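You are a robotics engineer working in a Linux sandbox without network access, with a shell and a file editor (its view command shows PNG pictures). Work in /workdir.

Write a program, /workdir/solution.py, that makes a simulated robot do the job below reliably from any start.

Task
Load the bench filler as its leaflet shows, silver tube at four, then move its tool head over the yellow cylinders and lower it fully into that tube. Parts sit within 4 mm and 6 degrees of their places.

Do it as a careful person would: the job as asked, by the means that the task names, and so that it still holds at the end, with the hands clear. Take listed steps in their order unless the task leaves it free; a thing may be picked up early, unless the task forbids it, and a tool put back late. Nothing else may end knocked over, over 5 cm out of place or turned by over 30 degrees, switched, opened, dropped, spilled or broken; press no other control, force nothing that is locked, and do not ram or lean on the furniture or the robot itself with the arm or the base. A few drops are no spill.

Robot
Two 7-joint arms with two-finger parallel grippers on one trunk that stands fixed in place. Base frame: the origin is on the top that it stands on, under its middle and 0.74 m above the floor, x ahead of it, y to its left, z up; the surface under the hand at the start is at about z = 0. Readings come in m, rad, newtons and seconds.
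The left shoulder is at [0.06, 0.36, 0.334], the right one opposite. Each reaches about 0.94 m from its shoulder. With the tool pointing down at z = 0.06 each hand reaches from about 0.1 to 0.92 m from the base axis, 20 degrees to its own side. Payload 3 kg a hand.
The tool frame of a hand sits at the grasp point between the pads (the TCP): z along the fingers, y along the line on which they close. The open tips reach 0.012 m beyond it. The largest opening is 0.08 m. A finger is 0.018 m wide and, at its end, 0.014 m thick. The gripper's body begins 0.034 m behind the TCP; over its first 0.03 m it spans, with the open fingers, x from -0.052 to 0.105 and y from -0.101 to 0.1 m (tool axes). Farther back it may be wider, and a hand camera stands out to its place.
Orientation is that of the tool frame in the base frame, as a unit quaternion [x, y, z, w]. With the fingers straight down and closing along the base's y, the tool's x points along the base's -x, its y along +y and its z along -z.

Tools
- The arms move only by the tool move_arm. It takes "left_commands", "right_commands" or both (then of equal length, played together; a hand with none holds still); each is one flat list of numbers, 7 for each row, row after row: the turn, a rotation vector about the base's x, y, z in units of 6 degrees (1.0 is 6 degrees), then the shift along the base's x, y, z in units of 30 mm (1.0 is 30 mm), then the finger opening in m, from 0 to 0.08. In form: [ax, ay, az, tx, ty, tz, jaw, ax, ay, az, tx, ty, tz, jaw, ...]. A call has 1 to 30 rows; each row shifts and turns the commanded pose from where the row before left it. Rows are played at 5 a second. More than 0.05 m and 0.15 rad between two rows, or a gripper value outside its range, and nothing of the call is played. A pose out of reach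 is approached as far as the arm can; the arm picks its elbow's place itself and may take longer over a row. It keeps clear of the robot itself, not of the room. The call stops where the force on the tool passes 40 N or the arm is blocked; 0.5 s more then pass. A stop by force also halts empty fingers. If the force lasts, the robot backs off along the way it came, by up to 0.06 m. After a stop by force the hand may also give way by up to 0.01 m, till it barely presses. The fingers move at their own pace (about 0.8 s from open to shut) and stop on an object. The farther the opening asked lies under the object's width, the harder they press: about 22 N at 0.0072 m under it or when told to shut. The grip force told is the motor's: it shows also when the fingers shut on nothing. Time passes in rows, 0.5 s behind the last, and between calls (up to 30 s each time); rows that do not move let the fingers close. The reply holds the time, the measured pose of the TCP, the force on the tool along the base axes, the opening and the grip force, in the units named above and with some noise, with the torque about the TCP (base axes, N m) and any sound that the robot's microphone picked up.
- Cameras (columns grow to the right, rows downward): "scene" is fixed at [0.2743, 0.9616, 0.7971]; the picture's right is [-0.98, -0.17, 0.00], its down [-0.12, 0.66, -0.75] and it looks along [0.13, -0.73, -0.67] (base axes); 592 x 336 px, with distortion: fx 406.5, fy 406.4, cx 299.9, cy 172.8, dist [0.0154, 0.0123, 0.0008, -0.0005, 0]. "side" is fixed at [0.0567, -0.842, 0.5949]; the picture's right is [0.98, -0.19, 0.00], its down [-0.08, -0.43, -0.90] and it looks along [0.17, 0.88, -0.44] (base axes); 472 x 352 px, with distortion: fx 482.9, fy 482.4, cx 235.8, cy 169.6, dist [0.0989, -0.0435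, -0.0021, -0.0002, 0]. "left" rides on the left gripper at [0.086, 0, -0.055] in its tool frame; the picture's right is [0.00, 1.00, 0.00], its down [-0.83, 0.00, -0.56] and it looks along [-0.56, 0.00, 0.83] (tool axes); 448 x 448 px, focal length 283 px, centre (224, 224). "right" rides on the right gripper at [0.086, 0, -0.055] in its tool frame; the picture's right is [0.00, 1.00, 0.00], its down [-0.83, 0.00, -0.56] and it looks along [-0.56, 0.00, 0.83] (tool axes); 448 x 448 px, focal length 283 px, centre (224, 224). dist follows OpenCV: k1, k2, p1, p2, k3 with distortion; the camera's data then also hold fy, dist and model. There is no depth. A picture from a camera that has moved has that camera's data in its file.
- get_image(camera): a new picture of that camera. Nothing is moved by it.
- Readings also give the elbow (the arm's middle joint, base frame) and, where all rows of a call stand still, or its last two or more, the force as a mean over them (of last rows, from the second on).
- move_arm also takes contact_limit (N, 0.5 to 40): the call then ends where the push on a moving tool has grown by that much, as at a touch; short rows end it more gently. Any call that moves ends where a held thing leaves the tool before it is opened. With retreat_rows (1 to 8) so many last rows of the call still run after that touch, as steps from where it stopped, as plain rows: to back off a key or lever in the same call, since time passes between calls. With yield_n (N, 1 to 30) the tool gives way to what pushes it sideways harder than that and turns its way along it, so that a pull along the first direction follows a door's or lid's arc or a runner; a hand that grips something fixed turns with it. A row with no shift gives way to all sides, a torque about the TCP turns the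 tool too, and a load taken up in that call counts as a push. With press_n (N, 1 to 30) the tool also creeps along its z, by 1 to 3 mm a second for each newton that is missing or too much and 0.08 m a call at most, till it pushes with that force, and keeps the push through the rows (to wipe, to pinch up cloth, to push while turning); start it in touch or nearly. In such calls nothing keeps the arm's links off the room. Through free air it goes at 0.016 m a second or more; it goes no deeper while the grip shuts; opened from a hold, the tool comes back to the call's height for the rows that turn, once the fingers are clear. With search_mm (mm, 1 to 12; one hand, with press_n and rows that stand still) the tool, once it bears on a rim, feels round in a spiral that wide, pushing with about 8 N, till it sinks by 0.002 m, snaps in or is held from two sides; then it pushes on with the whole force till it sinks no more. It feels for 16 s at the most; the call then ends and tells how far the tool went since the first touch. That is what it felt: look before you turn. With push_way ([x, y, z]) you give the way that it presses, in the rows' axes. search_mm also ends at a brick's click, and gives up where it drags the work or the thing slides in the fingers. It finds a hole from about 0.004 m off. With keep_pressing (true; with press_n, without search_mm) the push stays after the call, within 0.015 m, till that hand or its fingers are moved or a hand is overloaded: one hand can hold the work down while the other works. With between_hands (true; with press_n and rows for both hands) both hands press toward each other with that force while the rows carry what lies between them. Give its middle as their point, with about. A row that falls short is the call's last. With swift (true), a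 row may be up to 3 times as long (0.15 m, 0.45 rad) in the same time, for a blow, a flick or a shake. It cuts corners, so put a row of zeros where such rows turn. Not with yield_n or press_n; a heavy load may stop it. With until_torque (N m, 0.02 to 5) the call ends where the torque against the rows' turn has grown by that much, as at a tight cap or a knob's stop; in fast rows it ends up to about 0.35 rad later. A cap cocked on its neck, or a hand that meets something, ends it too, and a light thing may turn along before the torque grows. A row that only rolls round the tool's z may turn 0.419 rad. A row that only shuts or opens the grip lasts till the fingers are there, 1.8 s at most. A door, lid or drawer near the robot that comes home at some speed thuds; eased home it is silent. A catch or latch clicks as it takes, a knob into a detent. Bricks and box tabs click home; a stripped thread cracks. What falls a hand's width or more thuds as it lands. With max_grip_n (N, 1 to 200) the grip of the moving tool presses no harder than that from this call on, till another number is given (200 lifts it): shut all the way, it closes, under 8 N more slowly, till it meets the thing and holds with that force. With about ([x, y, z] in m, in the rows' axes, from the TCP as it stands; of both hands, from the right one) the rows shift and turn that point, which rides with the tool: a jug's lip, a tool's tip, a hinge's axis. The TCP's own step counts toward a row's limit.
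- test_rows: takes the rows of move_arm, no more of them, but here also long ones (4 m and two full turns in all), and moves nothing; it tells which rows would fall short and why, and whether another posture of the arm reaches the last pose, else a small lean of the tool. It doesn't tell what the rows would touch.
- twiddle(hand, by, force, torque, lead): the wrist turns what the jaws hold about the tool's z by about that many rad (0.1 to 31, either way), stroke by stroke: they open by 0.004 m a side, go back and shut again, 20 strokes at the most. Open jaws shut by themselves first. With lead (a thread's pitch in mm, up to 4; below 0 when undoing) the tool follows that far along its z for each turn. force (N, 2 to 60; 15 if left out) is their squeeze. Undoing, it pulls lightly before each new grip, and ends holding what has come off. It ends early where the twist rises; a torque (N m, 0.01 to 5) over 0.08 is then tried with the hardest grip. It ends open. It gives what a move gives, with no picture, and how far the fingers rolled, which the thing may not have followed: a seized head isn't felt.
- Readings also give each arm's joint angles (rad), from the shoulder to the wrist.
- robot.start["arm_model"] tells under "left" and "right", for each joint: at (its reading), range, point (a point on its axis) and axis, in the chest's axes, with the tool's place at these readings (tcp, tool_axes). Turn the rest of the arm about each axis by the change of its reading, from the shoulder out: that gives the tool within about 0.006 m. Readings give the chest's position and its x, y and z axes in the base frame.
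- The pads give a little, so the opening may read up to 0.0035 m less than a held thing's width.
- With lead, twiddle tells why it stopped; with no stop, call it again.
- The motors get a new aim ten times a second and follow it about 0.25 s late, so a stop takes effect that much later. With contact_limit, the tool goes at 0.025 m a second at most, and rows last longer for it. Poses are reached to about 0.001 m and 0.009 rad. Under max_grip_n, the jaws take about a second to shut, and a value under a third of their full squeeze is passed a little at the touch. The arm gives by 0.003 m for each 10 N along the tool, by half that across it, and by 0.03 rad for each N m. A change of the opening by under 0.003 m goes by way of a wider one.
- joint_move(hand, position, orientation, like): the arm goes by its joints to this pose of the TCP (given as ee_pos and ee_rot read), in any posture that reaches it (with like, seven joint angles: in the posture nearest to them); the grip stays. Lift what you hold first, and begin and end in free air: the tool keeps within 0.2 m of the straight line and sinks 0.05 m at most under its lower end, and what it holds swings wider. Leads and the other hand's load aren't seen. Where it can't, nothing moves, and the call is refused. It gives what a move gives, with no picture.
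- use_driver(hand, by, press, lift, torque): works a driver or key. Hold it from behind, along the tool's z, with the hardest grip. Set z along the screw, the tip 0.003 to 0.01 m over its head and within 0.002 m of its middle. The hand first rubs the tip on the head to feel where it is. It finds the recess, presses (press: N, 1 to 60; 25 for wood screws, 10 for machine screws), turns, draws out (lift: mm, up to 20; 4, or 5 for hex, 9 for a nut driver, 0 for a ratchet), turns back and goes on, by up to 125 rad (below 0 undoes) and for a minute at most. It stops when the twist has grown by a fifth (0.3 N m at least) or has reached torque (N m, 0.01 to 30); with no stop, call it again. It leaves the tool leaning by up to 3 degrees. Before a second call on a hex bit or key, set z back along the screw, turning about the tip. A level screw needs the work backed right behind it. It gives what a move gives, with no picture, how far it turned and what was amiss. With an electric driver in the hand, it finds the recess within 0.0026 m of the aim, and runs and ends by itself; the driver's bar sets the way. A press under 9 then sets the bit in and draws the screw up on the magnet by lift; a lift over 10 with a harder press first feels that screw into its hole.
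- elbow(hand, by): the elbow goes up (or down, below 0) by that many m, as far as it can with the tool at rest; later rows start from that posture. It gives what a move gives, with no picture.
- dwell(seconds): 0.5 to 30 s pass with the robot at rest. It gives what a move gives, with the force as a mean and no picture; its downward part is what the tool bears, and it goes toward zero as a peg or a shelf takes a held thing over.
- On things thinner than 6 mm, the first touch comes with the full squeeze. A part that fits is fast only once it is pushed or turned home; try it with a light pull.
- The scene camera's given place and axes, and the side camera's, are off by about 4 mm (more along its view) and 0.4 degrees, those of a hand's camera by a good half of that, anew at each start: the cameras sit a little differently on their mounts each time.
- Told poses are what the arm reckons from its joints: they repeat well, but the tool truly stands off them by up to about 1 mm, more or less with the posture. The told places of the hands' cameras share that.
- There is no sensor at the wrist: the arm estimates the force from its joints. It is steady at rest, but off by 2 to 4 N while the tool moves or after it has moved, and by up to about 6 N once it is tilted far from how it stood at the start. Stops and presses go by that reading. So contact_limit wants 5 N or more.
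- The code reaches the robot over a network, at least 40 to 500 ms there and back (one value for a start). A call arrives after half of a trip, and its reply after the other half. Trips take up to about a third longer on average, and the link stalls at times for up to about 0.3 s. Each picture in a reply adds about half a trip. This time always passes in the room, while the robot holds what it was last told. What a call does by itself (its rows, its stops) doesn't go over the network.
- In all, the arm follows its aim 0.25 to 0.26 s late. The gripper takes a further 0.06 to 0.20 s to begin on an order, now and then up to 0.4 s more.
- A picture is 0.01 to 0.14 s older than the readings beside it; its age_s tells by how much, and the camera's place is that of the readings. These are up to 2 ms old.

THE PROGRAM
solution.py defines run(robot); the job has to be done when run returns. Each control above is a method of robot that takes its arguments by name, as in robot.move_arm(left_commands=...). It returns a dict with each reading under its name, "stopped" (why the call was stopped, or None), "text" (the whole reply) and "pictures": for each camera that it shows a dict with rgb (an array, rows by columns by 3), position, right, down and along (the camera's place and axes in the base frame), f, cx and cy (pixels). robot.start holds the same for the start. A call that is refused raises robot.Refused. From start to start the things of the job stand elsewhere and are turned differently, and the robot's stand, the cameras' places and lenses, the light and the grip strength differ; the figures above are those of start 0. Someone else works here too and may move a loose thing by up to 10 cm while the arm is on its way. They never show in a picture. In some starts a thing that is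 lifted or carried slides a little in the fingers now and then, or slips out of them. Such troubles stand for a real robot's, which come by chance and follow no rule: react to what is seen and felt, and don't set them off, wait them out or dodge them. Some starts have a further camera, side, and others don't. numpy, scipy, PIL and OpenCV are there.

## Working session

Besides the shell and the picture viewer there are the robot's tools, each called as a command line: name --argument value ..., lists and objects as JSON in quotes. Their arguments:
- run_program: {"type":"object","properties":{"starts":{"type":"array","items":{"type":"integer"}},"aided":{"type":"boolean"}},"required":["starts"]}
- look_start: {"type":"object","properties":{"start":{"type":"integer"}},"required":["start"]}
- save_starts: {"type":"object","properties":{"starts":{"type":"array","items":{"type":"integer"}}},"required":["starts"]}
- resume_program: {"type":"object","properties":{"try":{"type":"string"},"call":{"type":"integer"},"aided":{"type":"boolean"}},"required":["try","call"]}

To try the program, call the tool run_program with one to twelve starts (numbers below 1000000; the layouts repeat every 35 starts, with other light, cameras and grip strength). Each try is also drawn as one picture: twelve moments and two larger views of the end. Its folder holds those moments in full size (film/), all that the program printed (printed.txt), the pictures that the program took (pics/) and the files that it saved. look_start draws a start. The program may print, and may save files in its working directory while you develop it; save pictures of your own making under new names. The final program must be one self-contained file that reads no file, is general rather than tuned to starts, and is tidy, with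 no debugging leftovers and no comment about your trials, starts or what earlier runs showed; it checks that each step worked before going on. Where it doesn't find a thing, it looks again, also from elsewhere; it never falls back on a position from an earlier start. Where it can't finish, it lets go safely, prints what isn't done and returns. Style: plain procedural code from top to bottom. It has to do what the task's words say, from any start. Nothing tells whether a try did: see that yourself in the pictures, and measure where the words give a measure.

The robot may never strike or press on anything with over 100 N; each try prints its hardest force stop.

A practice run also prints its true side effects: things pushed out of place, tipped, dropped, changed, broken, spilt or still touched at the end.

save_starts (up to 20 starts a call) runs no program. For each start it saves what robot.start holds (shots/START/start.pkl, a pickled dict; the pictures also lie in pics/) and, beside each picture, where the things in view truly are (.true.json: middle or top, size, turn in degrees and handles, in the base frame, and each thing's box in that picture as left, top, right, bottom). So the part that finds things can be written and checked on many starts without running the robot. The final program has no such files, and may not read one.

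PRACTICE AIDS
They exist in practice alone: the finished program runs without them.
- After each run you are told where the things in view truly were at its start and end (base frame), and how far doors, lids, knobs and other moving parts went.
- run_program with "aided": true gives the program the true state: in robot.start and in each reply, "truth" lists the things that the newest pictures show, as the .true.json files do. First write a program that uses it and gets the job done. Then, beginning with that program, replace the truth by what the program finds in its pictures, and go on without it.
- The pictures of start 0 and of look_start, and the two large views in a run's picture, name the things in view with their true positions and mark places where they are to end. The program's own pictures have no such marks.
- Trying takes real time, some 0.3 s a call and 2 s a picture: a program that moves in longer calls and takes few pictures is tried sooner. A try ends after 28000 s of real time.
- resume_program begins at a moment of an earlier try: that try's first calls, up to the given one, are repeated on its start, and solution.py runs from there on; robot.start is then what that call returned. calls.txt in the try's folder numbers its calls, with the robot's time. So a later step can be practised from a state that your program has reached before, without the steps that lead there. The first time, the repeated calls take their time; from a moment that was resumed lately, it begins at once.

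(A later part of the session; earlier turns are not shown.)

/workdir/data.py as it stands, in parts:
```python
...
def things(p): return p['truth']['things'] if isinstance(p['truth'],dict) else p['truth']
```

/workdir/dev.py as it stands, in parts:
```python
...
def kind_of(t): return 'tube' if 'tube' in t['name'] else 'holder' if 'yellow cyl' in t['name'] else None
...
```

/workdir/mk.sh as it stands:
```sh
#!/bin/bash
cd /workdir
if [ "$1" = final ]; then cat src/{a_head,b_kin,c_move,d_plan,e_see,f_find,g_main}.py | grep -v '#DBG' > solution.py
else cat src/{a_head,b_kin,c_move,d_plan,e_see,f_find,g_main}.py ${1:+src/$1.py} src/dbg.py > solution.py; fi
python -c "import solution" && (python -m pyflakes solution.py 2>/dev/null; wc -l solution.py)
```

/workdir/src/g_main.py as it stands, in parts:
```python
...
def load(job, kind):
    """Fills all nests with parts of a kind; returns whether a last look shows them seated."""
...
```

```bash
cd /workdir && ./mk.sh && cat data.py dev.py sim.py t_plan.py t16.py mont.py && ls runs runs/015 runs/015/*
```

```text
1744 solution.py
import pickle,glob,numpy as np,cv2
from mont import mont
RUNS={int(d.split('start')[1]):d for d in sorted(glob.glob('runs/01[23]_start*'))}
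def load(s):
    P=pickle.load(open((RUNS[s] if isinstance(s,int) else s)+'/P.pkl','rb'))
    for i,p in enumerate(P): p['tag']=p.get('notes',[{}])[0].get('tag',''); p['i']=i
    return P
def up(p): return np.ascontiguousarray(p['pic']['rgb'][::-1,::-1,::-1])
def things(p): return p['truth']['things'] if isinstance(p['truth'],dict) else p['truth']
import sys,types,time,numpy as np,cv2
from data import *
np.set_printoptions(precision=4,suppress=True,linewidth=200)
def build(names=('a_head','b_kin','c_move','d_plan','e_see','f_find','g_main')):
    m=types.ModuleType('S'); m.log=lambda *a:(print(*a) if m.VERBOSE else None); m.VERBOSE=False; m.note=lambda **k:None; m.against=lambda *a:''
    for n in names: exec(compile(open(f'src/{n}.py').read(),f'src/{n}.py','exec'),m.__dict__)
    return m
S=build()
class R:
    def __init__(s,p): s.p=p
    def dwell(s,seconds): return s.p['now']
    def get_image(s,camera): return {'pictures':{camera:s.p['pic']}}
def mkjob():
    return dict(mount={h:np.eye(4) for h in S.HANDS},shoulder={'left':np.array([.06,.36,.334]),'right':np.array([.06,-.36,.334])},carriage=0.255,lowered=0,parts=[],filler=None,names=__import__('itertools').count())
def view(job,p):
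    job['robot']=R(p); job['now']=p['now']; return S.shoot(job,p['cam'])
def draw(p,v,items,scale=1,crop=None):
    I=cv2.resize(np.ascontiguousarray(p['pic']['rgb'][...,::-1]),None,fx=scale,fy=scale,interpolation=cv2.INTER_CUBIC); c=None
    for shape,pose,solids,col in items:
        for ch,pieces in S.SHAPES[shape].items():
            pts,n=S.outline(v,pose,pieces,solids); px=(S.project(v,S.apply(pose,pts))+0.5)*scale-0.5
            if c is None: c=(S.project(v,S.apply(pose,np.vstack(pieces)))+0.5)*scale; c=(c.min(0)+c.max(0))/2
            for u in px: cv2.circle(I,tuple(np.round(u).astype(int)),0,col,-1)
    if crop: I=cv2.getRectSubPix(I,crop,tuple(np.round(c)+0.5))
    return np.ascontiguousarray(I[::-1,::-1])
def calib(P,job=None):
    job=job or mkjob()
    V=[view(job,p) for p in P if p['tag']=='cal']; job['mount'],job['filler']=S.fit_mounts([(v,f) for v in V for f in [S.spot_filler(v)] if f is not None])
    return job
def tpose(t):
    return S.frame([*t['centre'][:2],t['foot_top_z'][0]],S.turn(2,np.radians(t['yaw'])))
def kind_of(t): return 'tube' if 'tube' in t['name'] else 'holder' if 'yellow cyl' in t['name'] else None
def closest(job,p,kind):
    return min([t for t in things(p) if kind_of(t)==kind],key=lambda t:S.length(t['centre']-S.tool(job,p['cam'])[:3,3]+[0,0,.04]))
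def tsolids(job,p,but=None):
    sol=list(S.filler_solids(job).values())+S.room_solids(job)
    for t in things(p):
        if kind_of(t) and t is not but and t['tilt']<20: sol+=S.part_solids(dict(kind=kind_of(t),pose=tpose(t)))
    return sol
def drawm(p,v,items,scale=3,crop=(300,300)):
    I=cv2.resize(np.ascontiguousarray(p['pic']['rgb'][...,::-1]),None,fx=scale,fy=scale,interpolation=cv2.INTER_CUBIC); c=None
    for shape,pose,solids in items:
        for ch,pieces in S.SHAPES[shape].items():
            pts,n=S.outline(v,pose,pieces,solids); px=S.project(v,S.apply(pose,pts))
            if c is None: c=(S.project(v,S.apply(pose,np.vstack(pieces)))+0.5)*scale; c=(c.min(0)+c.max(0))/2
            if not len(pts): continue
            sharp=ch in('yellow','red'); off,con=S.edges(v['colour' if sharp else ch],px,n,3)
            pol=(S.sample(v[ch],px-3*n)>S.HUE)&(S.sample(v[ch],px+3*n)<S.HUE+0.05) if sharp else con>-1
            for u,o,k,g in zip(px,off,con,pol):
                col=(255,0,255) if not g else (255,0,0) if k<0.06 else (0,255,0) if abs(o)<1.2 else (0,0,255)
                cv2.circle(I,tuple(np.round((u+0.5)*scale-0.5).astype(int)),1,col,-1)
    if crop: I=cv2.getRectSubPix(I,crop,tuple(np.round(c)+0.5))
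    return np.ascontiguousarray(I[::-1,::-1])
def label(I,t):
    cv2.putText(I,t,(3,14),0,0.45,(0,0,0),3); cv2.putText(I,t,(3,14),0,0.45,(255,255,255),1); return I
# kinematic stand-in for planning tests
from dev import *
from tab2 import truth
import pickle,itertools
from scipy.spatial.transform import Rotation
D0=pickle.load(open('shots/0/start.pkl','rb'))
def setq(job,h,q):
    T=S.tool_at(job,h,q); job['now'].update({h+'_joint angles':q,h+'_ee_pos':T[:3,3],h+'_ee_rot':Rotation.from_matrix(T[:3,:3]).as_quat()}); job['aim'][h]=T
def setjaw(job,h,w): job['now'][h+'_gripper_width']=job['jaw'][h]=w
def newjob(y0):
    job=mkjob(); job.update(now={},aim={},jaw={},range=np.array(D0['arm_model']['left']['range']),trouble={h:[] for h in S.HANDS},busy='right',random=np.random.default_rng(0),filler=S.frame((0.36,y0-0.255,0)))
    job['last seen']=None
    for h in S.HANDS: setq(job,h,S.PARKED); setjaw(job,h,0.08)
    return job
def add(job,kind,pose,state,silver=False):
    p=dict(name=next(job['names']),kind=kind,pose=pose,state=state,silver=silver); job['parts'].append(p); return p
def layout(s):
    T=truth(s); y0=round([t for t in T if 'tube' in t['name']][0]['centre'][1]-0.12,3); job=newjob(y0)
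    for t in T:
        if 'yellow cyl' in t['name']: add(job,'holder',S.frame((*t['centre'][:2],0),S.turn(2,np.radians(t['yaw']))),'standing')
    for i,g in enumerate(S.rack_slots(job)): add(job,'tube',g,'seated',i==1)
    return job,y0
def yawlean(pose): return int(round(np.degrees(np.arctan2(-pose[0,1],pose[1,1])))),int(round(np.degrees(np.arctan2(-pose[2,0],-pose[2,2]))))
def move(job,plan):
    h,part=plan['hand'],plan['part']; kind=part['kind']; out={}
    setq(job,S.OTHER[h],S.PARKED); job['busy']=h; setjaw(job,h,S.PICK_JAW[kind])
    stops=[]
    def swing(job,hand,q): stops.append(q); setq(job,hand,q); return True
    S.swing_to=swing
    ok=S.travel(job,h,plan['hover']); setq(job,h,plan['hover']); S.forget(job,part); grip=S.inverse(plan['pose'])@part['pose']; setjaw(job,h,S.WIDTH[kind])
    poses=[plan['target']@S.frame(rot=S.turn(2,np.radians(sp)))@S.inverse(grip) for sp in range(0,360,S.SYMMETRY[kind])]
    o=S.plan_hovers(job,h,poses,S.PUT_JAW[kind],S.LEAST_RISE[kind],S.RISE[kind]); txt=f'{h[0]}{plan["cost"]:.1f}{yawlean(plan["pose"])}'
    if not ok: txt+='NOROUTE1'
    if not o: txt+='NOPUT'
    else:
        del stops[:]; ok=S.travel(job,h,o[0][3],S.part_balls(kind,grip)); setq(job,h,o[0][3])
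        Q=[plan['hover']]+stops; path=np.vstack([[S.apply(S.tool_at(job,h,q),grip[:3,3]) for q in np.linspace(a,b,8)] for a,b in zip(Q,Q[1:])]) if ok else np.zeros((1,3))
        txt+=f'>{yawlean(o[0][2])[0]} r{100*(S.tool_at(job,h,o[0][3])-o[0][2])[2,3]:.0f} n{len(stops)} z{100*path[:,2].max():.0f}'+('' if ok else 'NOROUTE2'); job['path']=path
    part['pose']=plan['target']; part['state']='seated'; job['parts'].append(part)
    return txt.replace(', ',',')
def reach(job,plan):
    h=plan['hand']; setq(job,S.OTHER[h],S.PARKED); job['busy']=h; setjaw(job,h,0)
    def swing(job,hand,q): setq(job,hand,q); return True
    S.swing_to=swing
    return S.travel(job,h,plan['hover'])
from sim import *
from multiprocessing import Pool
def one(s):
    job,y0=layout(s); out=[f'{s} y0={y0}']; t=time.time()
    for kind in('holder','tube'):
        while S.loose(job,kind):
            plan=S.next_move(job,kind)
            if not plan: out.append('NOPLAN'); break
            out.append(move(job,plan))
            if len(out)>16: break
        out.append('\n   ')
    return ' | '.join(out[:-1])+f' {time.time()-t:.0f}s'
for r in Pool(2).imap(one,[int(a) for a in sys.argv[1:]]): print(r)
from dev import *
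ims=[]
for s in (3,5,6,10):
    P=load(f'runs/015_start{s}'); job=calib(P); c=[]
    for p in P:
        if p['tag']!='search': continue
        v=view(job,p); n=sum((1+2*('silver' in t['name']))*bool(S.in_picture(v,S.project(v,np.array(t['centre'])),40)) for t in things(p) if kind_of(t)=='tube' and abs(t['centre'][2]-.063)>.002)
        c.append((n,p['i']))
    for n,i in sorted(c)[::-1][:3]: ims.append(label(up(P[i]),f'{s} {i}'))
mont('v/a.png',ims,4,0.9)
import sys,cv2,numpy as np
def mont(out,files,cols=2,s=1.0):
    ims=[cv2.imread(f) if isinstance(f,str) else f for f in files]
    ims=[cv2.resize(i,None,fx=s,fy=s,interpolation=cv2.INTER_CUBIC) for i in ims]
    H=max(i.shape[0] for i in ims);W=max(i.shape[1] for i in ims)
    rows=(len(ims)+cols-1)//cols
    M=np.zeros((rows*H,cols*W,3),np.uint8)
    for k,i in enumerate(ims):
        M[k//cols*H:k//cols*H+i.shape[0],k%cols*W:k%cols*W+i.shape[1]]=i
    cv2.imwrite(out,M)
if __name__=='__main__':
    mont(sys.argv[1],sys.argv[4:],int(sys.argv[2]),float(sys.argv[3]))
runs:
003_start3
004_start3
005_start3
006_start3
007_start3
008_start3
009_start3
010_start3
011_start3
012_start0
012_start1
013_start10
013_start11
013_start12
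013_start2
013_start4
013_start5
013_start6
013_start7
013_start8
013_start9
014_start0
014_start3
015_start10
015_start3
015_start5
015_start6
016_start3ls: cannot access 'runs/015': No such file or directory
ls: cannot access 'runs/015/*': No such file or directory
```

run_program --starts '[1,3,5,0]' --aided true

```text
start 1: the program ran to its end; ended at 537 s after 331 calls; force stops 0; side effects: none; picture: runs/017_start1/film.png
truly, at the start (base frame, m): small yellow cylinder middle [0.178, -0.073, 0.035], turned 80.0 degrees; short black tube middle [0.239, 0.57, 0.063], turned -90.0 degrees; small yellow cylinder middle [0.229, -0.179, 0.035], turned 109.0 degrees; short black tube middle [0.471, 0.57, 0.063], turned -90.0 degrees; small yellow cylinder middle [0.241, 0.051, 0.035], turned -131.0 degrees; short black tube middle [0.355, 0.57, 0.063], turned -90.0 degrees; small yellow cylinder middle [0.388, -0.211, 0.035], turned -164.0 degrees; short silver tube middle [0.297, 0.57, 0.063], turned -90.0 degrees; small yellow cylinder middle [0.348, -0.08, 0.035], turned 39.0 degrees; short black tube middle [0.413, 0.57, 0.063], turned -90.0 degrees; filler tool head middle [0.361, 0.45, 0.249], slid to 0.0 (shut 0.0, open 0.04); filler carriage middle [0.415, 0.45, 0.182], slid to 0.0 (shut 0.0, open 0.407); yellow hose plug middle [0.375, -0.37, 0.008], turned -90.0 degrees; yellow hose plug middle [0.375, -0.29, 0.008], turned -90.0 degrees; blue hose plug middle [0.375, -0.43, 0.008], turned -90.0 degrees; hose chart middle [0.624, -0.54, 0.133], turned -90.0 degrees
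truly, at the end (base frame, m): small yellow cylinder middle [0.359, 0.195, 0.051], turned -180.0 degrees; short black tube middle [0.36, 0.346, 0.086], turned -180.0 degrees; small yellow cylinder middle [0.359, 0.119, 0.051], turned -180.0 degrees; short black tube middle [0.359, 0.271, 0.086], turned -134.0 degrees; small yellow cylinder middle [0.36, 0.347, 0.051], turned -90.0 degrees; short black tube middle [0.361, 0.044, 0.086], turned -105.0 degrees; small yellow cylinder middle [0.361, 0.044, 0.051], turned -90.0 degrees; short silver tube middle [0.36, 0.119, 0.086], turned -180.0 degrees; small yellow cylinder middle [0.359, 0.271, 0.051], turned 90.0 degrees; short black tube middle [0.359, 0.196, 0.086], turned -165.0 degrees
truly, parts that move: filler tool head slides from 0 (shut) to 40 (open) mm: 0 at the start, 0 to 40 on the way, 40 at the end; filler carriage slides from 0 (shut) to 407 (open) mm: 0 at the start, 0 to 331.8 on the way, 331.3 at the end
Done: the filler is loaded and its head is down in the silver tube.

start 3: the program ran to its end; ended at 651 s after 365 calls; force stops 0; side effects: none; picture: runs/017_start3/film.png
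truly, at the start (base frame, m): small yellow cylinder middle [0.082, 0.204, 0.035], turned -112.0 degrees; short black tube middle [0.239, 0.67, 0.063], turned -90.0 degrees; small yellow cylinder middle [0.166, 0.02, 0.035], turned -126.0 degrees; short black tube middle [0.471, 0.67, 0.063], turned -90.0 degrees; small yellow cylinder middle [0.298, -0.018, 0.035], turned -108.0 degrees; short black tube middle [0.355, 0.67, 0.063], turned -90.0 degrees; small yellow cylinder middle [0.384, -0.098, 0.035], turned 4.0 degrees; short silver tube middle [0.297, 0.67, 0.063], turned -90.0 degrees; small yellow cylinder middle [0.429, 0.0, 0.035], turned -84.0 degrees; short black tube middle [0.413, 0.67, 0.063], turned -90.0 degrees; filler tool head middle [0.361, 0.55, 0.249], slid to 0.0 (shut 0.0, open 0.04); filler carriage middle [0.415, 0.55, 0.182], slid to 0.0 (shut 0.0, open 0.407); filler leaflet middle [0.606, 0.164, 0.133], turned -88.0 degrees; hose chart middle [0.624, -0.44, 0.133], turned -90.0 degrees; yellow hose plug middle [0.375, -0.19, 0.008], turned -90.0 degrees; yellow hose plug middle [0.375, -0.27, 0.008], turned -90.0 degrees
truly, at the end (base frame, m): small yellow cylinder middle [0.36, 0.144, 0.051], turned 180.0 degrees; short black tube middle [0.359, 0.448, 0.086], turned -60.0 degrees; small yellow cylinder middle [0.359, 0.295, 0.051], turned -90.0 degrees; short black tube middle [0.36, 0.371, 0.086], turned -135.0 degrees; small yellow cylinder middle [0.359, 0.447, 0.051], turned 90.0 degrees; short black tube middle [0.361, 0.143, 0.086], turned 180.0 degrees; small yellow cylinder middle [0.359, 0.219, 0.051], turned 90.0 degrees; short silver tube middle [0.359, 0.219, 0.086], turned -180.0 degrees; small yellow cylinder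 middle [0.36, 0.371, 0.051], turned -90.0 degrees; short black tube middle [0.36, 0.295, 0.086], turned -180.0 degrees
truly, parts that move: filler tool head slides from 0 (shut) to 40 (open) mm: 0 at the start, 0 to 40 on the way, 40 at the end; filler carriage slides from 0 (shut) to 407 (open) mm: 0 at the start, 0 to 331.7 on the way, 330.7 at the end
Done: the filler is loaded and its head is down in the silver tube.

start 5: the program ran to its end; ended at 2347 s after 1695 calls; force stops 0; side effects: none; picture: runs/017_start5/film.png
truly, at the start (base frame, m): small yellow cylinder middle [0.177, -0.038, 0.035], turned 56.0 degrees; short black tube middle [0.239, 0.57, 0.063], turned -90.0 degrees; small yellow cylinder middle [0.205, -0.126, 0.035], turned -97.0 degrees; short black tube middle [0.471, 0.57, 0.063], turned -90.0 degrees; small yellow cylinder middle [0.418, -0.107, 0.035], turned 170.0 degrees; short black tube middle [0.355, 0.57, 0.063], turned -90.0 degrees; small yellow cylinder middle [0.303, -0.238, 0.035], turned -71.0 degrees; short silver tube middle [0.297, 0.57, 0.063], turned -90.0 degrees; small yellow cylinder middle [0.437, -0.186, 0.035], turned 3.0 degrees; short black tube middle [0.413, 0.57, 0.063], turned -90.0 degrees; hose chart middle [0.624, -0.54, 0.133], turned -90.0 degrees; filler leaflet middle [0.59, 0.089, 0.133], turned -94.0 degrees; yellow hose plug middle [0.375, -0.37, 0.008], turned -90.0 degrees; blue hose plug middle [0.375, -0.43, 0.008], turned -90.0 degrees; yellow hose plug middle [0.375, -0.29, 0.008], turned -90.0 degrees; blue hose plug middle [0.375, -0.51, 0.008], turned -90.0 degrees
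truly, at the end (base frame, m): small yellow cylinder middle [0.36, 0.346, 0.051], turned 180.0 degrees; short black tube middle [0.239, 0.57, 0.063], turned -90.0 degrees; small yellow cylinder middle [0.36, 0.195, 0.051], turned 90.0 degrees; small yellow cylinder middle [0.36, 0.27, 0.051], turned -90.0 degrees; short black tube middle [0.361, 0.043, 0.086], turned -152.0 degrees; small yellow cylinder middle [0.36, 0.043, 0.051], turned 0.0 degrees; short silver tube middle [0.359, 0.119, 0.086], turned -105.0 degrees; small yellow cylinder middle [0.36, 0.119, 0.051], turned 90.0 degrees; short black tube middle [0.36, 0.195, 0.086], turned -150.0 degrees; filler tool head middle [0.361, 0.45, 0.249], slid to 0.0 (shut 0.0, open 0.04); filler carriage middle [0.415, 0.45, 0.182], slid to 0.0 (shut 0.0, open 0.407)
truly, parts that move: filler tool head slides from 0 (shut) to 40 (open) mm: 0 at the start, 0 to 0 on the way, 0 at the end; filler carriage slides from 0 (shut) to 407 (open) mm: 0 at the start, 0 to 0 on the way, 0 at the end
Not done: setting the tubes into the holders; sliding the head to four; lowering the head into the silver tube

start 0: the program ran to its end; ended at 607 s after 321 calls; force stops 0; side effects: none; picture: runs/017_start0/film.png
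truly, at the start (base frame, m): small yellow cylinder middle [0.234, -0.029, 0.035], turned -133.0 degrees; short black tube middle [0.239, 0.52, 0.063], turned -90.0 degrees; small yellow cylinder middle [0.166, -0.184, 0.035], turned -36.0 degrees; short black tube middle [0.471, 0.52, 0.063], turned -90.0 degrees; small yellow cylinder middle [0.348, -0.165, 0.035], turned -67.0 degrees; short black tube middle [0.355, 0.52, 0.063], turned -90.0 degrees; small yellow cylinder middle [0.333, -0.257, 0.035], turned 77.0 degrees; short silver tube middle [0.297, 0.52, 0.063], turned -90.0 degrees; small yellow cylinder middle [0.432, -0.17, 0.035], turned -88.0 degrees; short black tube middle [0.413, 0.52, 0.063], turned -90.0 degrees; filler carriage middle [0.415, 0.4, 0.182], slid to 0.0 (shut 0.0, open 0.407); filler tool head middle [0.361, 0.4, 0.249], slid to 0.0 (shut 0.0, open 0.04); yellow hose plug middle [0.375, -0.34, 0.008], turned -90.0 degrees; yellow hose plug middle [0.375, -0.42, 0.008], turned -90.0 degrees; blue hose plug middle [0.375, -0.48, 0.008], turned -90.0 degrees; yellow air hose middle [0.27, -0.38, 0.003]
truly, at the end (base frame, m): small yellow cylinder middle [0.36, 0.297, 0.051], turned 0.0 degrees; short black tube middle [0.36, 0.297, 0.086], turned 180.0 degrees; small yellow cylinder middle [0.361, 0.07, 0.051], turned 90.0 degrees; short black tube middle [0.359, 0.221, 0.086], turned -135.0 degrees; small yellow cylinder middle [0.359, 0.221, 0.051], turned 0.0 degrees; short black tube middle [0.361, -0.007, 0.086], turned -154.0 degrees; small yellow cylinder middle [0.361, -0.007, 0.051], turned 90.0 degrees; short silver tube middle [0.36, 0.07, 0.086], turned -135.0 degrees; small yellow cylinder middle [0.36, 0.145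, 0.051], turned 0.0 degrees; short black tube middle [0.359, 0.145, 0.086], turned -165.0 degrees
truly, parts that move: filler carriage slides from 0 (shut) to 407 (open) mm: 0 at the start, 0 to 331.3 on the way, 331.3 at the end; filler tool head slides from 0 (shut) to 40 (open) mm: 0 at the start, 0 to 40 on the way, 40 at the end
Done: the filler is loaded and its head is down in the silver tube.
```

```bash
cd /workdir && for s in 0 1 3; do echo == $s; grep -h 'LOST\|TEXT\|NOT\|PUSH\|cpu\|NO \|no route\|REFUSED\|pressed\|slid\|head ' runs/017_start$s/log.txt | cut -c1-200; done; echo == 5; grep 'LOST\|TEXT\|NOT\|PUSH\|cpu\|CARRY\|no route\|REFUSED\|shine' runs/017_start5/log.txt | cut -c1-170 | head -60
```

```text
== 0
[81 142 p17] TEXT move_arm stopped in row 4 (right hand): the force on the tool changed by as much as was asked; the commanded pose now lies on the row's line, as far along as the tool got ["stopped i
[105 184 p21] TEXT move_arm stopped in row 4 (right hand): the force on the tool changed by as much as was asked; the commanded pose now lies on the row's line, as far along as the tool got ["stopped 
[130 232 p25] TEXT move_arm stopped in row 4 (left hand): the force on the tool changed by as much as was asked; the commanded pose now lies on the row's line, as far along as the tool got ["stopped i
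[153 271 p29] TEXT move_arm stopped in row 4 (left hand): the force on the tool changed by as much as was asked; the commanded pose now lies on the row's line, as far along as the tool got ["stopped i
[185 331 p35] TEXT move_arm stopped in row 18 (left hand): the force on the tool changed by as much as was asked; the commanded pose now lies on the row's line, as far along as the tool got ["stopped 
[211 383 p39] TEXT move_arm stopped in row 18 (left hand): the force on the tool changed by as much as was asked; the commanded pose now lies on the row's line, as far along as the tool got ["stopped 
[236 432 p43] TEXT move_arm stopped in row 18 (left hand): the force on the tool changed by as much as was asked; the commanded pose now lies on the row's line, as far along as the tool got ["stopped 
[260 479 p47] TEXT move_arm stopped in row 18 (left hand): the force on the tool changed by as much as was asked; the commanded pose now lies on the row's line, as far along as the tool got ["stopped 
[286 531 p51] TEXT move_arm stopped in row 18 (left hand): the force on the tool changed by as much as was asked; the commanded pose now lies on the row's line, as far along as the tool got ["stopped 
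[295 548 p53] STEP sliding the head to four
[295 548 p53] NO VIEW [0.3206 0.3998 0.2214] 0.24 [ 0.0388 -9.9612 10.0388] (15, 25)
[298 553 p54] head [ 0.2555 -0.0003] share 1.00
[303 569 p54] TEXT move_arm None ['heard: click, click, click, click']
[303 569 p54] slid -0.07619444040713302 [0.3 4.3 1.8]
[309 578 p55] head [-0.0763 -0.0007] share 1.00
[309 578 p55] STEP lowering the head into the silver tube
[312 588 p55] TEXT move_arm None ['heard: click']
[313 591 p55] TEXT move_arm stopped in row 8 (left hand): the force on the tool changed by as much as was asked; the commanded pose now lies on the row's line, as far along as the tool got ["stopped i
[313 591 p55] pressed [-0.2 -0.8  4. ] [-1.4  4.3  2.2]
[318 598 p56] head [-0.0768 -0.0409] share 0.80
[321 607 p56] cpu 34
== 1
[86 130 p17] TEXT move_arm stopped in row 4 (right hand): the force on the tool changed by as much as was asked; the commanded pose now lies on the row's line, as far along as the tool got ["stopped i
[108 162 p21] TEXT move_arm stopped in row 4 (right hand): the force on the tool changed by as much as was asked; the commanded pose now lies on the row's line, as far along as the tool got ["stopped 
[134 203 p25] TEXT move_arm stopped in row 4 (left hand): the force on the tool changed by as much as was asked; the commanded pose now lies on the row's line, as far along as the tool got ["stopped i
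[158 239 p29] TEXT move_arm stopped in row 4 (left hand): the force on the tool changed by as much as was asked; the commanded pose now lies on the row's line, as far along as the tool got ["stopped i
[191 291 p35] TEXT move_arm stopped in row 18 (left hand): the force on the tool changed by as much as was asked; the commanded pose now lies on the row's line, as far along as the tool got ["stopped 
[217 334 p39] TEXT move_arm stopped in row 18 (left hand): the force on the tool changed by as much as was asked; the commanded pose now lies on the row's line, as far along as the tool got ["stopped 
[243 377 p43] TEXT move_arm stopped in row 18 (left hand): the force on the tool changed by as much as was asked; the commanded pose now lies on the row's line, as far along as the tool got ["stopped 
[269 419 p47] TEXT move_arm stopped in row 18 (left hand): the force on the tool changed by as much as was asked; the commanded pose now lies on the row's line, as far along as the tool got ["stopped 
[297 469 p51] TEXT move_arm stopped in row 18 (left hand): the force on the tool changed by as much as was asked; the commanded pose now lies on the row's line, as far along as the tool got ["stopped 
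[306 484 p53] STEP sliding the head to four
[309 488 p54] head [ 0.2551 -0.0011] share 0.96
[314 502 p54] TEXT move_arm None ['heard: click, click, click, click']
[314 502 p54] slid -0.07651671123873949 [-0.4  4.9 -0.3]
[320 509 p55] head [-0.0761 -0.0006] share 0.93
[320 509 p55] STEP lowering the head into the silver tube
[324 522 p55] TEXT move_arm stopped in row 12 (left hand): the force on the tool changed by as much as was asked; the commanded pose now lies on the row's line, as far along as the tool got ['heard: c
[324 522 p55] pressed [ 0.3 -0.8  2.9] [-0.2  1.6 -3. ]
[329 531 p56] head [-0.0762 -0.0405] share 0.94
[331 537 p56] cpu 37
== 3
[26 44 p5] NO VIEW [0.3165 0.2987 0.0163] 0.42 [59.912 44.912] [-25]
[26 44 p5] NO VIEW [0.3165 0.2987 0.0163] 0.26 [89.912 79.912] (-25, -20)
[26 44 p5] NO VIEW [0.3165 0.2987 0.0163] 0.27 [179.912 164.912 149.912] (-30, -25)
[41 73 p7] REFUSED joint_move it found no way there; nothing moved
[42 77 p7] REFUSED joint_move it found no way there; nothing moved
[44 81 p7] REFUSED joint_move it found no way there; nothing moved
[58 100 p10] TEXT move_arm stopped in row 4 (left hand): the force on the tool changed by as much as was asked; the commanded pose now lies on the row's line, as far along as the tool got ["stopped in
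[72 124 p12] no route left [ 0.417  0.335  0.401  2.307 -0.848  0.656 -1.   ] [-0.3045 -0.1454  0.0431  2.9627 -1.7481  0.0873 -1.1432]
[72 124 p12] no route left [ 0.417  0.335  0.401  2.307 -0.848  0.656 -1.   ] [ 0.1539 -0.1636 -0.4279  2.9732 -1.7359  0.1553 -1.1857]
[75 151 p12] REFUSED joint_move it found no way there; nothing moved
[85 164 p14] TEXT move_arm stopped in row 4 (left hand): the force on the tool changed by as much as was asked; the commanded pose now lies on the row's line, as far along as the tool got ["stopped in
[111 208 p18] TEXT move_arm stopped in row 4 (right hand): the force on the tool changed by as much as was asked; the commanded pose now lies on the row's line, as far along as the tool got ["stopped 
[138 248 p23] TEXT move_arm stopped in row 4 (right hand): the force on the tool changed by as much as was asked; the commanded pose now lies on the row's line, as far along as the tool got ["stopped 
[165 288 p28] TEXT move_arm stopped in row 4 (right hand): the force on the tool changed by as much as was asked; the commanded pose now lies on the row's line, as far along as the tool got ["stopped 
[218 386 p37] TEXT move_arm stopped in row 18 (left hand): the force on the tool changed by as much as was asked; the commanded pose now lies on the row's line, as far along as the tool got ["stopped 
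[245 433 p41] TEXT move_arm stopped in row 18 (left hand): the force on the tool changed by as much as was asked; the commanded pose now lies on the row's line, as far along as the tool got ["stopped 
[271 478 p45] TEXT move_arm stopped in row 18 (left hand): the force on the tool changed by as much as was asked; the commanded pose now lies on the row's line, as far along as the tool got ["stopped 
[296 520 p49] TEXT move_arm stopped in row 18 (left hand): the force on the tool changed by as much as was asked; the commanded pose now lies on the row's line, as far along as the tool got ["stopped 
[324 567 p53] TEXT move_arm stopped in row 18 (left hand): the force on the tool changed by as much as was asked; the commanded pose now lies on the row's line, as far along as the tool got ["stopped 
[332 579 p55] STEP sliding the head to four
[335 583 p56] head [ 0.2549 -0.0011] share 1.00
[340 598 p56] TEXT move_arm None ['heard: click, click, click, click']
[340 598 p56] slid -0.07695019457036884 [-0.5  2.4 -0.4]
[346 607 p57] head [-0.0758 -0.0004] share 0.85
[346 607 p57] STEP lowering the head into the silver tube
[353 630 p57] TEXT move_arm stopped in row 17 (right hand): the force on the tool changed by as much as was asked; the commanded pose now lies on the row's line, as far along as the tool got ['heard: 
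[353 630 p57] pressed [-0.   0.8  1.5] [-0.6  3.3  1.4]
[359 644 p58] head [-0.0749 -0.0401] share 0.89
[361 650 p58] cpu 62
== 5
[38 52 p9] CARRY holder 2 right cost 1.67 [ 0.1789 -0.0369  0.058 ] [-0.01 -0.34 -0.94] to [0.3606 0.3473 0.0152] [ 1.05  0.04  0.2   2.67 -0.15  0.77 -0.16]
[61 80 p13] CARRY holder 3 right cost 1.16 [ 0.4195 -0.1064  0.058 ] [ 0.12 -0.32 -0.94] to [0.3604 0.2713 0.0152] [ 1.46  0.24 -0.75  2.51 -0.29  0.6  -0.95]
[72 97 p14] TEXT move_arm stopped in row 3 (right hand): the held thing left the tool; the commanded pose is now the measured one ['stopped in row 3 (right hand): the hel
[72 97 p14] LOST holder [ 0.4195 -0.107   0.1078] 0.0
[76 100 p15] CARRY holder 5 right cost 1.16 [ 0.4198 -0.1077  0.058 ] [ 0.15 -0.31 -0.94] to [0.3604 0.2713 0.0152] [ 1.58  0.26 -0.86  2.54 -0.28  0.54 -1.06]
[99 126 p19] CARRY holder 1 right cost 1.64 [ 0.205  -0.1252  0.058 ] [-0.32 -0.13 -0.94] to [0.3603 0.1953 0.0152] [ 1.   -0.14 -0.05  2.91  0.27  0.69  0.32]
[117 152 p22] TEXT move_arm stopped in row 4 (right hand): the force on the tool changed by as much as was asked; the commanded pose now lies on the row's line, as far al
[121 156 p23] CARRY holder 4 right cost 1.10 [ 0.4371 -0.1854  0.058 ] [ 0.18 -0.29 -0.94] to [0.3601 0.1193 0.0151] [ 1.73  0.26 -1.18  2.68 -0.3   0.38 -1.29]
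[141 181 p26] TEXT move_arm stopped in row 4 (right hand): the force on the tool changed by as much as was asked; the commanded pose now lies on the row's line, as far al
[145 185 p27] CARRY holder 0 left cost 1.43 [ 0.3035 -0.2373  0.058 ] [ 0. -0. -1.] to [0.3599 0.0433 0.0151] [ 1.12  0.59  0.07  1.84 -0.06  0.71 -1.06]
[157 205 p28] TEXT move_arm stopped in row 3 (left hand): the held thing left the tool; the commanded pose is now the measured one ['stopped in row 3 (left hand): the hel
[157 205 p28] LOST holder [ 0.3038 -0.2375  0.1079] 0.0
[165 214 p30] CARRY holder 6 left cost 0.82 [ 0.3038 -0.2383  0.058 ] [-0. -0. -1.] to [0.3599 0.0433 0.0151] [ 0.9   0.62  0.3   1.83 -0.26  0.73  0.73]
[183 236 p33] TEXT move_arm stopped in row 4 (left hand): the force on the tool changed by as much as was asked; the commanded pose now lies on the row's line, as far alo
[191 243 p35] CARRY holder 5 right cost 2.66 [0.3577 0.2682 0.08  ] [ 0.15 -0.09 -0.98] to [0.3604 0.2713 0.0152] [ 1.15  0.69  0.01  1.58 -0.23  0.9  -1.31]
[200 259 p36] CARRY holder 4 right cost 2.37 [0.3567 0.1215 0.08  ] [ 0.15  0.08 -0.98] to [0.3601 0.1193 0.0151] [ 1.11  0.32 -0.09  2.27 -0.16  0.4  -2.46]
[209 273 p38] CARRY holder 5 right cost 2.02 [0.358  0.2681 0.08  ] [ 0.15 -0.09 -0.98] to [0.3604 0.2713 0.0152] [ 1.16  0.69  0.01  1.58 -0.23  0.9  -1.31]
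[219 288 p40] CARRY holder 5 right cost 2.03 [0.3579 0.2679 0.08  ] [ 0.15 -0.09 -0.98] to [0.3604 0.2713 0.0152] [ 1.17  0.69 -0.    1.58 -0.22  0.9  -1.31]
[229 302 p42] CARRY holder 5 right cost 2.04 [0.3579 0.268  0.08  ] [ 0.15 -0.09 -0.98] to [0.3604 0.2713 0.0152] [ 1.16  0.69  0.    1.58 -0.23  0.9  -1.31]
[239 318 p44] CARRY holder 5 right cost 1.93 [0.3579 0.2682 0.08  ] [ 0.15 -0.09 -0.98] to [0.3604 0.2713 0.0152] [ 1.16  0.7  -0.    1.58 -0.22  0.9  -1.31]
[249 332 p46] CARRY holder 5 right cost 2.03 [0.3579 0.2679 0.08  ] [ 0.15 -0.09 -0.98] to [0.3604 0.2713 0.0152] [ 1.16  0.69  0.    1.58 -0.23  0.9  -1.31]
[259 348 p48] CARRY holder 5 right cost 2.06 [0.3577 0.2681 0.08  ] [ 0.15 -0.09 -0.98] to [0.3604 0.2713 0.0152] [ 1.16  0.69  0.    1.58 -0.22  0.9  -1.31]
[269 362 p50] CARRY holder 5 right cost 1.95 [0.3578 0.2682 0.08  ] [ 0.15 -0.09 -0.98] to [0.3604 0.2713 0.0152] [ 1.16  0.7  -0.    1.58 -0.22  0.9  -1.31]
[279 377 p52] CARRY holder 5 right cost 1.96 [0.358  0.2682 0.08  ] [ 0.15 -0.09 -0.98] to [0.3604 0.2713 0.0152] [ 1.16  0.7  -0.    1.58 -0.22  0.9  -1.31]
[289 392 p54] CARRY holder 5 right cost 1.94 [0.3579 0.2681 0.08  ] [ 0.15 -0.09 -0.98] to [0.3604 0.2713 0.0152] [ 1.17  0.7  -0.    1.58 -0.22  0.9  -1.31]
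[299 407 p56] CARRY holder 5 right cost 2.02 [0.3579 0.2678 0.08  ] [ 0.15 -0.09 -0.98] to [0.3604 0.2713 0.0152] [ 1.16  0.69 -0.    1.58 -0.22  0.9  -1.31]
[309 422 p58] CARRY holder 5 right cost 1.98 [0.358 0.268 0.08 ] [ 0.15 -0.09 -0.98] to [0.3604 0.2713 0.0152] [ 1.16  0.69 -0.    1.58 -0.22  0.9  -1.31]
[319 437 p60] CARRY holder 5 right cost 1.97 [0.3577 0.2681 0.08  ] [ 0.15 -0.09 -0.98] to [0.3604 0.2713 0.0152] [ 1.16  0.69  0.    1.58 -0.23  0.9  -1.31]
[334 461 p63]   shine [(0.64, False), (0.95, True), (0.6, False), (0.54, False), (0.5, False)]
[334 461 p63] CARRY tube 9 left cost 1.73 [0.3554 0.5705 0.1062] [ 0.12 -0.12 -0.98] to [0.3599 0.0433 0.0271] [ 0.33 -0.71 -1.14  2.79 -0.66  0.8  -0.99]
[343 474 p64] TEXT move_arm None ['heard: thud']
[344 476 p64] TEXT joint_move stopped (left hand): the held thing left the tool; the commanded pose is now the measured one ['stopped (left hand): the held thing left the
[344 476 p64] LOST tube [0.3559 0.5699 0.2061] 0.0
[348 479 p65]   shine [(0.66, False)]
[348 479 p65] CARRY tube 12 left cost 1.82 [0.3561 0.5709 0.1062] [ 0.12 -0.12 -0.98] to [0.3599 0.0433 0.0271] [ 0.33 -0.7  -1.14  2.79 -0.66  0.8  -0.99]
[368 510 p68] TEXT move_arm stopped in row 18 (left hand): the force on the tool changed by as much as was asked; the commanded pose now lies on the row's line, as far al
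[372 514 p69] CARRY tube 8 left cost 1.39 [0.2974 0.5713 0.1062] [-0.09 -0.15 -0.98] to [0.3601 0.1193 0.0271] [ 0.07 -0.61 -0.89  2.81 -0.49  0.99  0.68]
[394 549 p72] TEXT move_arm stopped in row 18 (left hand): the force on the tool changed by as much as was asked; the commanded pose now lies on the row's line, as far al
[398 553 p73] CARRY tube 10 left cost 1.32 [0.4135 0.5704 0.1062] [ 0.17 -0.3  -0.94] to [0.3603 0.1953 0.0272] [ 0.22 -0.27 -0.88  2.64  0.22  0.72  1.29]
[419 585 p76] TEXT move_arm stopped in row 18 (left hand): the force on the tool changed by as much as was asked; the commanded pose now lies on the row's line, as far al
[423 589 p77] CARRY tube 11 left cost 0.72 [0.4716 0.5702 0.1062] [-0.09 -0.33 -0.94] to [0.3604 0.2713 0.0272] [-0.55  0.06 -0.    2.31  0.27  1.04  0.58]
[437 611 p78] TEXT joint_move stopped (left hand): the held thing left the tool; the commanded pose is now the measured one ['heard: thud', 'stopped (left hand): the held
[437 611 p78] LOST tube [0.3604 0.272  0.2281] 0.0
[483 671 p91]   shine [(0.54, False)]
[483 671 p91] CARRY tube 13 left cost 1.17 [0.4147 0.5704 0.1062] [ 0.09 -0.33 -0.94] to [0.3604 0.2713 0.0272] [ 0.08 -0.17 -0.73  2.57  0.28  0.85  1.  ]
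[533 739 p104]   shine [(0.53, False)]
[533 739 p104] CARRY tube 14 left cost 1.17 [0.4146 0.5704 0.1062] [ 0.09 -0.33 -0.94] to [0.3604 0.2713 0.0272] [ 0.08 -0.18 -0.73  2.57  0.28  0.85  1.  ]
[583 807 p117]   shine [(0.53, False)]
[583 807 p117] CARRY tube 15 left cost 1.17 [0.4148 0.5705 0.1062] [ 0.09 -0.33 -0.94] to [0.3604 0.2713 0.0272] [ 0.08 -0.17 -0.73  2.57  0.28  0.85  1.  ]
[633 875 p130]   shine [(0.53, False)]
[633 875 p130] CARRY tube 16 left cost 1.17 [0.4147 0.5703 0.1062] [ 0.09 -0.33 -0.94] to [0.3604 0.2713 0.0272] [ 0.08 -0.18 -0.73  2.57  0.28  0.85  1.  ]
[684 947 p143]   shine [(0.51, False)]
[684 947 p143] CARRY tube 17 left cost 1.17 [0.4147 0.5703 0.1062] [ 0.09 -0.33 -0.94] to [0.3604 0.2713 0.0272] [ 0.08 -0.18 -0.73  2.57  0.28  0.85  1.  ]
[734 1016 p156]   shine [(0.54, False)]
[734 1016 p156] CARRY tube 18 left cost 1.17 [0.4145 0.5703 0.1062] [ 0.09 -0.33 -0.94] to [0.3604 0.2713 0.0272] [ 0.08 -0.18 -0.73  2.57  0.28  0.85  1.  ]
[784 1088 p169]   shine [(0.52, False)]
[784 1088 p169] CARRY tube 19 left cost 1.17 [0.4146 0.5704 0.1062] [ 0.09 -0.33 -0.94] to [0.3604 0.2713 0.0272] [ 0.08 -0.18 -0.73  2.57  0.28  0.85  1.  ]
[834 1157 p182]   shine [(0.54, False)]
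[834 1157 p182] CARRY tube 20 left cost 1.17 [0.4148 0.5703 0.1062] [ 0.09 -0.33 -0.94] to [0.3604 0.2713 0.0272] [ 0.09 -0.18 -0.73  2.57  0.28  0.85  1.  ]
[884 1224 p195]   shine [(0.53, False)]
```

View /workdir/runs/017_start5/film.png

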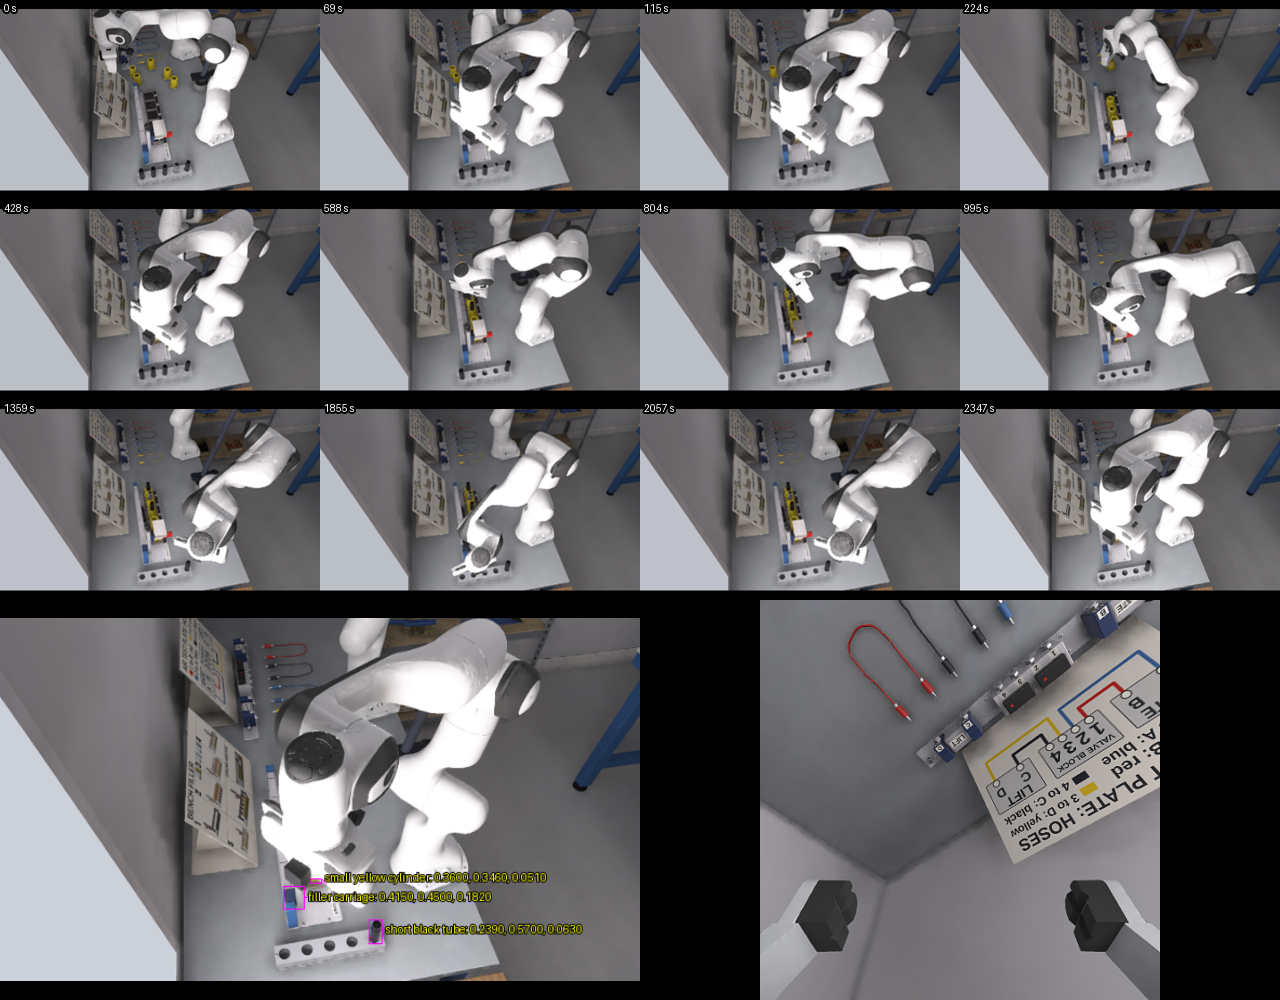

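```bash
cd /workdir && grep -n '' runs/017_start5/log.txt | awk -F'p' '{print}' | grep ' p1[678]\]\| p3[3-8]\]' | cut -c1-260 | grep -v ' jm ' | head -70; python -c "
from dev import *
P=load('runs/017_start5')
for p in P[76:95]:
    print(p['i'],p['tag'],[(np.round(t['centre'],3).tolist(),t['tilt']) for t in things(p) if kind_of(t)=='tube' and abs(t['centre'][2]-.086)>.002])
"
```

```text
73:[81 105 p16]   locate holder [ 0.4372 -0.1855  0.035 ] {'standing': 0.92} standing true [0.437, -0.186, 0.035] err [ 0.1  0.6 -0. ] tilt 0.0/0 yaw -0.5
74:[81 105 p16]   locate holder [ 0.4198 -0.1077  0.035 ] {'standing': 0.85} standing true [0.419, -0.107, 0.035] err [ 0.8 -0.6 -0. ] tilt 0.0/0 yaw -0.5
75:[81 105 p16]   adjust [-0.1  0.1 -0. ] [0.  0.  0.1]
76:[84 110 p16]   forget holder 5 [ 0.4198 -0.1076  0.035 ]
77:[85 111 p16] put plan cost 0.73 [ 1.32  0.63 -0.19  1.83 -0.24  0.42 -2.29]
80:[89 116 p17]   held share 0.95 change [-0.2  0.4 -0.7] [-0.3  0.4 -0. ] true [0.36, 0.271, 0.1] err [ 0.8  0.7 -0.2] tilt 0.4/0 yaw -0.4
81:[89 116 p17]   target share 0.83 [-0.1 -0.1  0. ] [0.3603 0.2712 0.0152]
82:[93 119 p18]   held share 0.95 change [0.2 0.2 0.1] [ 0.1 -0.2  0.1] true [0.36, 0.27, 0.065] err [ 0.4  1.2 -0.6] tilt 0.4/1 yaw 0.1
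83:[93 119 p18]   target share 0.89 [-0.2  0.   0. ] [0.3602 0.2714 0.0152]
84:[94 121 p18]   before [ 0.  -0.2 14.2] [ 0.19 -0.33  0.26]
85:[95 122 p18]   down [ 0.4 -0.1  0.2] [-0.6 -0.2  3.1]
142:[181 233 p33]   held share 0.74 change [ 0.  -0.3 -0.1] [-0.6  0.1 -0.9] true [0.36, 0.044, 0.065] err [-0.8 -0.6 -0.6] tilt 0.7/1 yaw -0.1
143:[181 233 p33]   target share 0.96 [-0.5 -0.3 -0. ] [0.3594 0.0431 0.0151]
144:[182 234 p33]   before [-0.3 -0.4 13.7] [ 0.17 -0.16  0.09]
145:[183 236 p33] TEXT move_arm stopped in row 4 (left hand): the force on the tool changed by as much as was asked; the commanded pose now lies on the row's line, as far along as the tool got ["stopped in row 4 (left hand): the force on the tool changed by as
146:[183 236 p33]   down [ 0.  -0.5  0.4] [-0.1  2.  -1.2]
147:[187 239 p34]   locate holder [0.3599 0.0433 0.0501] {'seated': 0.9} seated true [0.36, 0.043, 0.051] err [-0.5 -0.4 -0.9] tilt 0.1/0 yaw -0.2
149:[189 242 p34] look left [0.3603 0.1953 0.0502] 0.32
150:[191 243 p35]   locate holder [0.36   0.3467 0.0502] {'seated': 0.73, 'standing': 0.71, 'lying': 0.39} seated true [0.36, 0.346, 0.051] err [ 0.9  0.8 -0.8] tilt 0.0/0 yaw -0.2
151:[191 243 p35]   locate holder [0.3607 0.2712 0.0502] {'seated': 0.6, 'standing': 0.68, 'lying': 0.22} standing true [0.36, 0.27, 0.051] err [-2.3 -1.8  6. ] tilt 0.0/0 yaw 0.4
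152:[191 243 p35]   locate holder [0.3606 0.1955 0.0502] {'seated': 0.81} seated true [0.36, 0.195, 0.051] err [ 0.1  0.6 -0.9] tilt 0.0/0 yaw -0.2
153:[191 243 p35]   locate holder [0.3604 0.1196 0.0501] {'seated': 0.76, 'standing': 0.79} standing true [0.36, 0.119, 0.051] err [-3.3  2.5  6. ] tilt 0.0/0 yaw -2.0
154:[191 243 p35]   locate holder [0.3595 0.0426 0.0501] {'seated': 0.93} seated true [0.36, 0.043, 0.051] err [ 0.8  0.4 -0.9] tilt 0.0/0 yaw -0.2
155:[191 243 p35] CARRY holder 5 right cost 2.66 [0.3577 0.2682 0.08  ] [ 0.15 -0.09 -0.98] to [0.3604 0.2713 0.0152] [ 1.15  0.69  0.01  1.58 -0.23  0.9  -1.31]
160:[199 258 p36]   locate holder [0.3577 0.2682 0.057 ] {'seated': 0.89} seated true [0.36, 0.27, 0.051] err [ 0.7  0.6 -0.8] tilt 0.1/0 yaw -0.1
161:[200 259 p36] CARRY holder 4 right cost 2.37 [0.3567 0.1215 0.08  ] [ 0.15  0.08 -0.98] to [0.3601 0.1193 0.0151] [ 1.11  0.32 -0.09  2.27 -0.16  0.4  -2.46]
163:[204 264 p37]   locate holder [0.3567 0.1215 0.057 ] {'seated': 0.86} seated true [0.36, 0.119, 0.051] err [ 0.3  0.7 -0.9] tilt 0.0/0 yaw -0.1
165:[207 272 p37] look right [0.3603 0.1953 0.0502] 0.32
166:[209 273 p38]   locate holder [0.3609 0.3468 0.0502] {'seated': 0.82} seated true [0.36, 0.346, 0.051] err [ 1.1  0.8 -0.8] tilt 0.0/0 yaw -0.2
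167:[209 273 p38]   locate holder [0.3607 0.2706 0.0502] {'seated': 0.79, 'standing': 0.8} standing true [0.36, 0.27, 0.051] err [-2.  -1.9  6. ] tilt 0.0/0 yaw 0.2
168:[209 273 p38]   locate holder [0.3601 0.1956 0.0501] {'seated': 0.93} seated true [0.36, 0.195, 0.051] err [ 0.7  0.4 -0.8] tilt 0.0/0 yaw -0.1
169:[209 273 p38]   locate holder [0.3603 0.1197 0.0501] {'seated': 0.92} seated true [0.36, 0.119, 0.051] err [ 0.4  0.6 -0.9] tilt 0.0/0 yaw -0.1
170:[209 273 p38]   locate holder [0.3608 0.0434 0.0501] {'seated': 0.93} seated true [0.36, 0.043, 0.051] err [ 1.   0.5 -0.9] tilt 0.0/0 yaw -0.0
171:[209 273 p38] CARRY holder 5 right cost 2.02 [0.358  0.2681 0.08  ] [ 0.15 -0.09 -0.98] to [0.3604 0.2713 0.0152] [ 1.16  0.69  0.01  1.58 -0.23  0.9  -1.31]
76 held tube [([0.239, 0.57, 0.063], 0), ([0.471, 0.57, 0.063], 0), ([0.36, 0.195, 0.154], 1)]
77 left tube [([0.239, 0.57, 0.063], 0), ([0.471, 0.57, 0.063], 0)]
78 hover tube [([0.239, 0.57, 0.063], 0), ([0.471, 0.57, 0.063], 0)]
79 left tube [([0.239, 0.57, 0.063], 0), ([0.417, 0.178, 0.019], 90)]
80 seek tube [([0.239, 0.57, 0.063], 0), ([0.417, 0.178, 0.019], 90)]
81 seek tube [([0.239, 0.57, 0.063], 0), ([0.417, 0.178, 0.019], 90)]
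82 seek tube [([0.239, 0.57, 0.063], 0), ([0.417, 0.178, 0.019], 90)]
83 seek tube [([0.239, 0.57, 0.063], 0), ([0.417, 0.178, 0.019], 90)]
84 seek tube [([0.239, 0.57, 0.063], 0), ([0.417, 0.178, 0.019], 90)]
85 seek tube [([0.239, 0.57, 0.063], 0), ([0.417, 0.178, 0.019], 90)]
86 seek tube [([0.239, 0.57, 0.063], 0), ([0.417, 0.178, 0.019], 90)]
87 seek tube [([0.239, 0.57, 0.063], 0), ([0.417, 0.178, 0.019], 90)]
88 seek tube [([0.239, 0.57, 0.063], 0), ([0.417, 0.178, 0.019], 90)]
89 seek tube [([0.239, 0.57, 0.063], 0), ([0.417, 0.178, 0.019], 90)]
90 seek tube [([0.239, 0.57, 0.063], 0), ([0.417, 0.178, 0.019], 90)]
91 seek tube [([0.239, 0.57, 0.063], 0), ([0.417, 0.178, 0.019], 90)]
92 hover tube [([0.239, 0.57, 0.063], 0), ([0.417, 0.178, 0.019], 90)]
93 seek tube [([0.239, 0.57, 0.063], 0), ([0.417, 0.178, 0.019], 90)]
94 seek tube [([0.239, 0.57, 0.063], 0), ([0.417, 0.178, 0.019], 90)]
```

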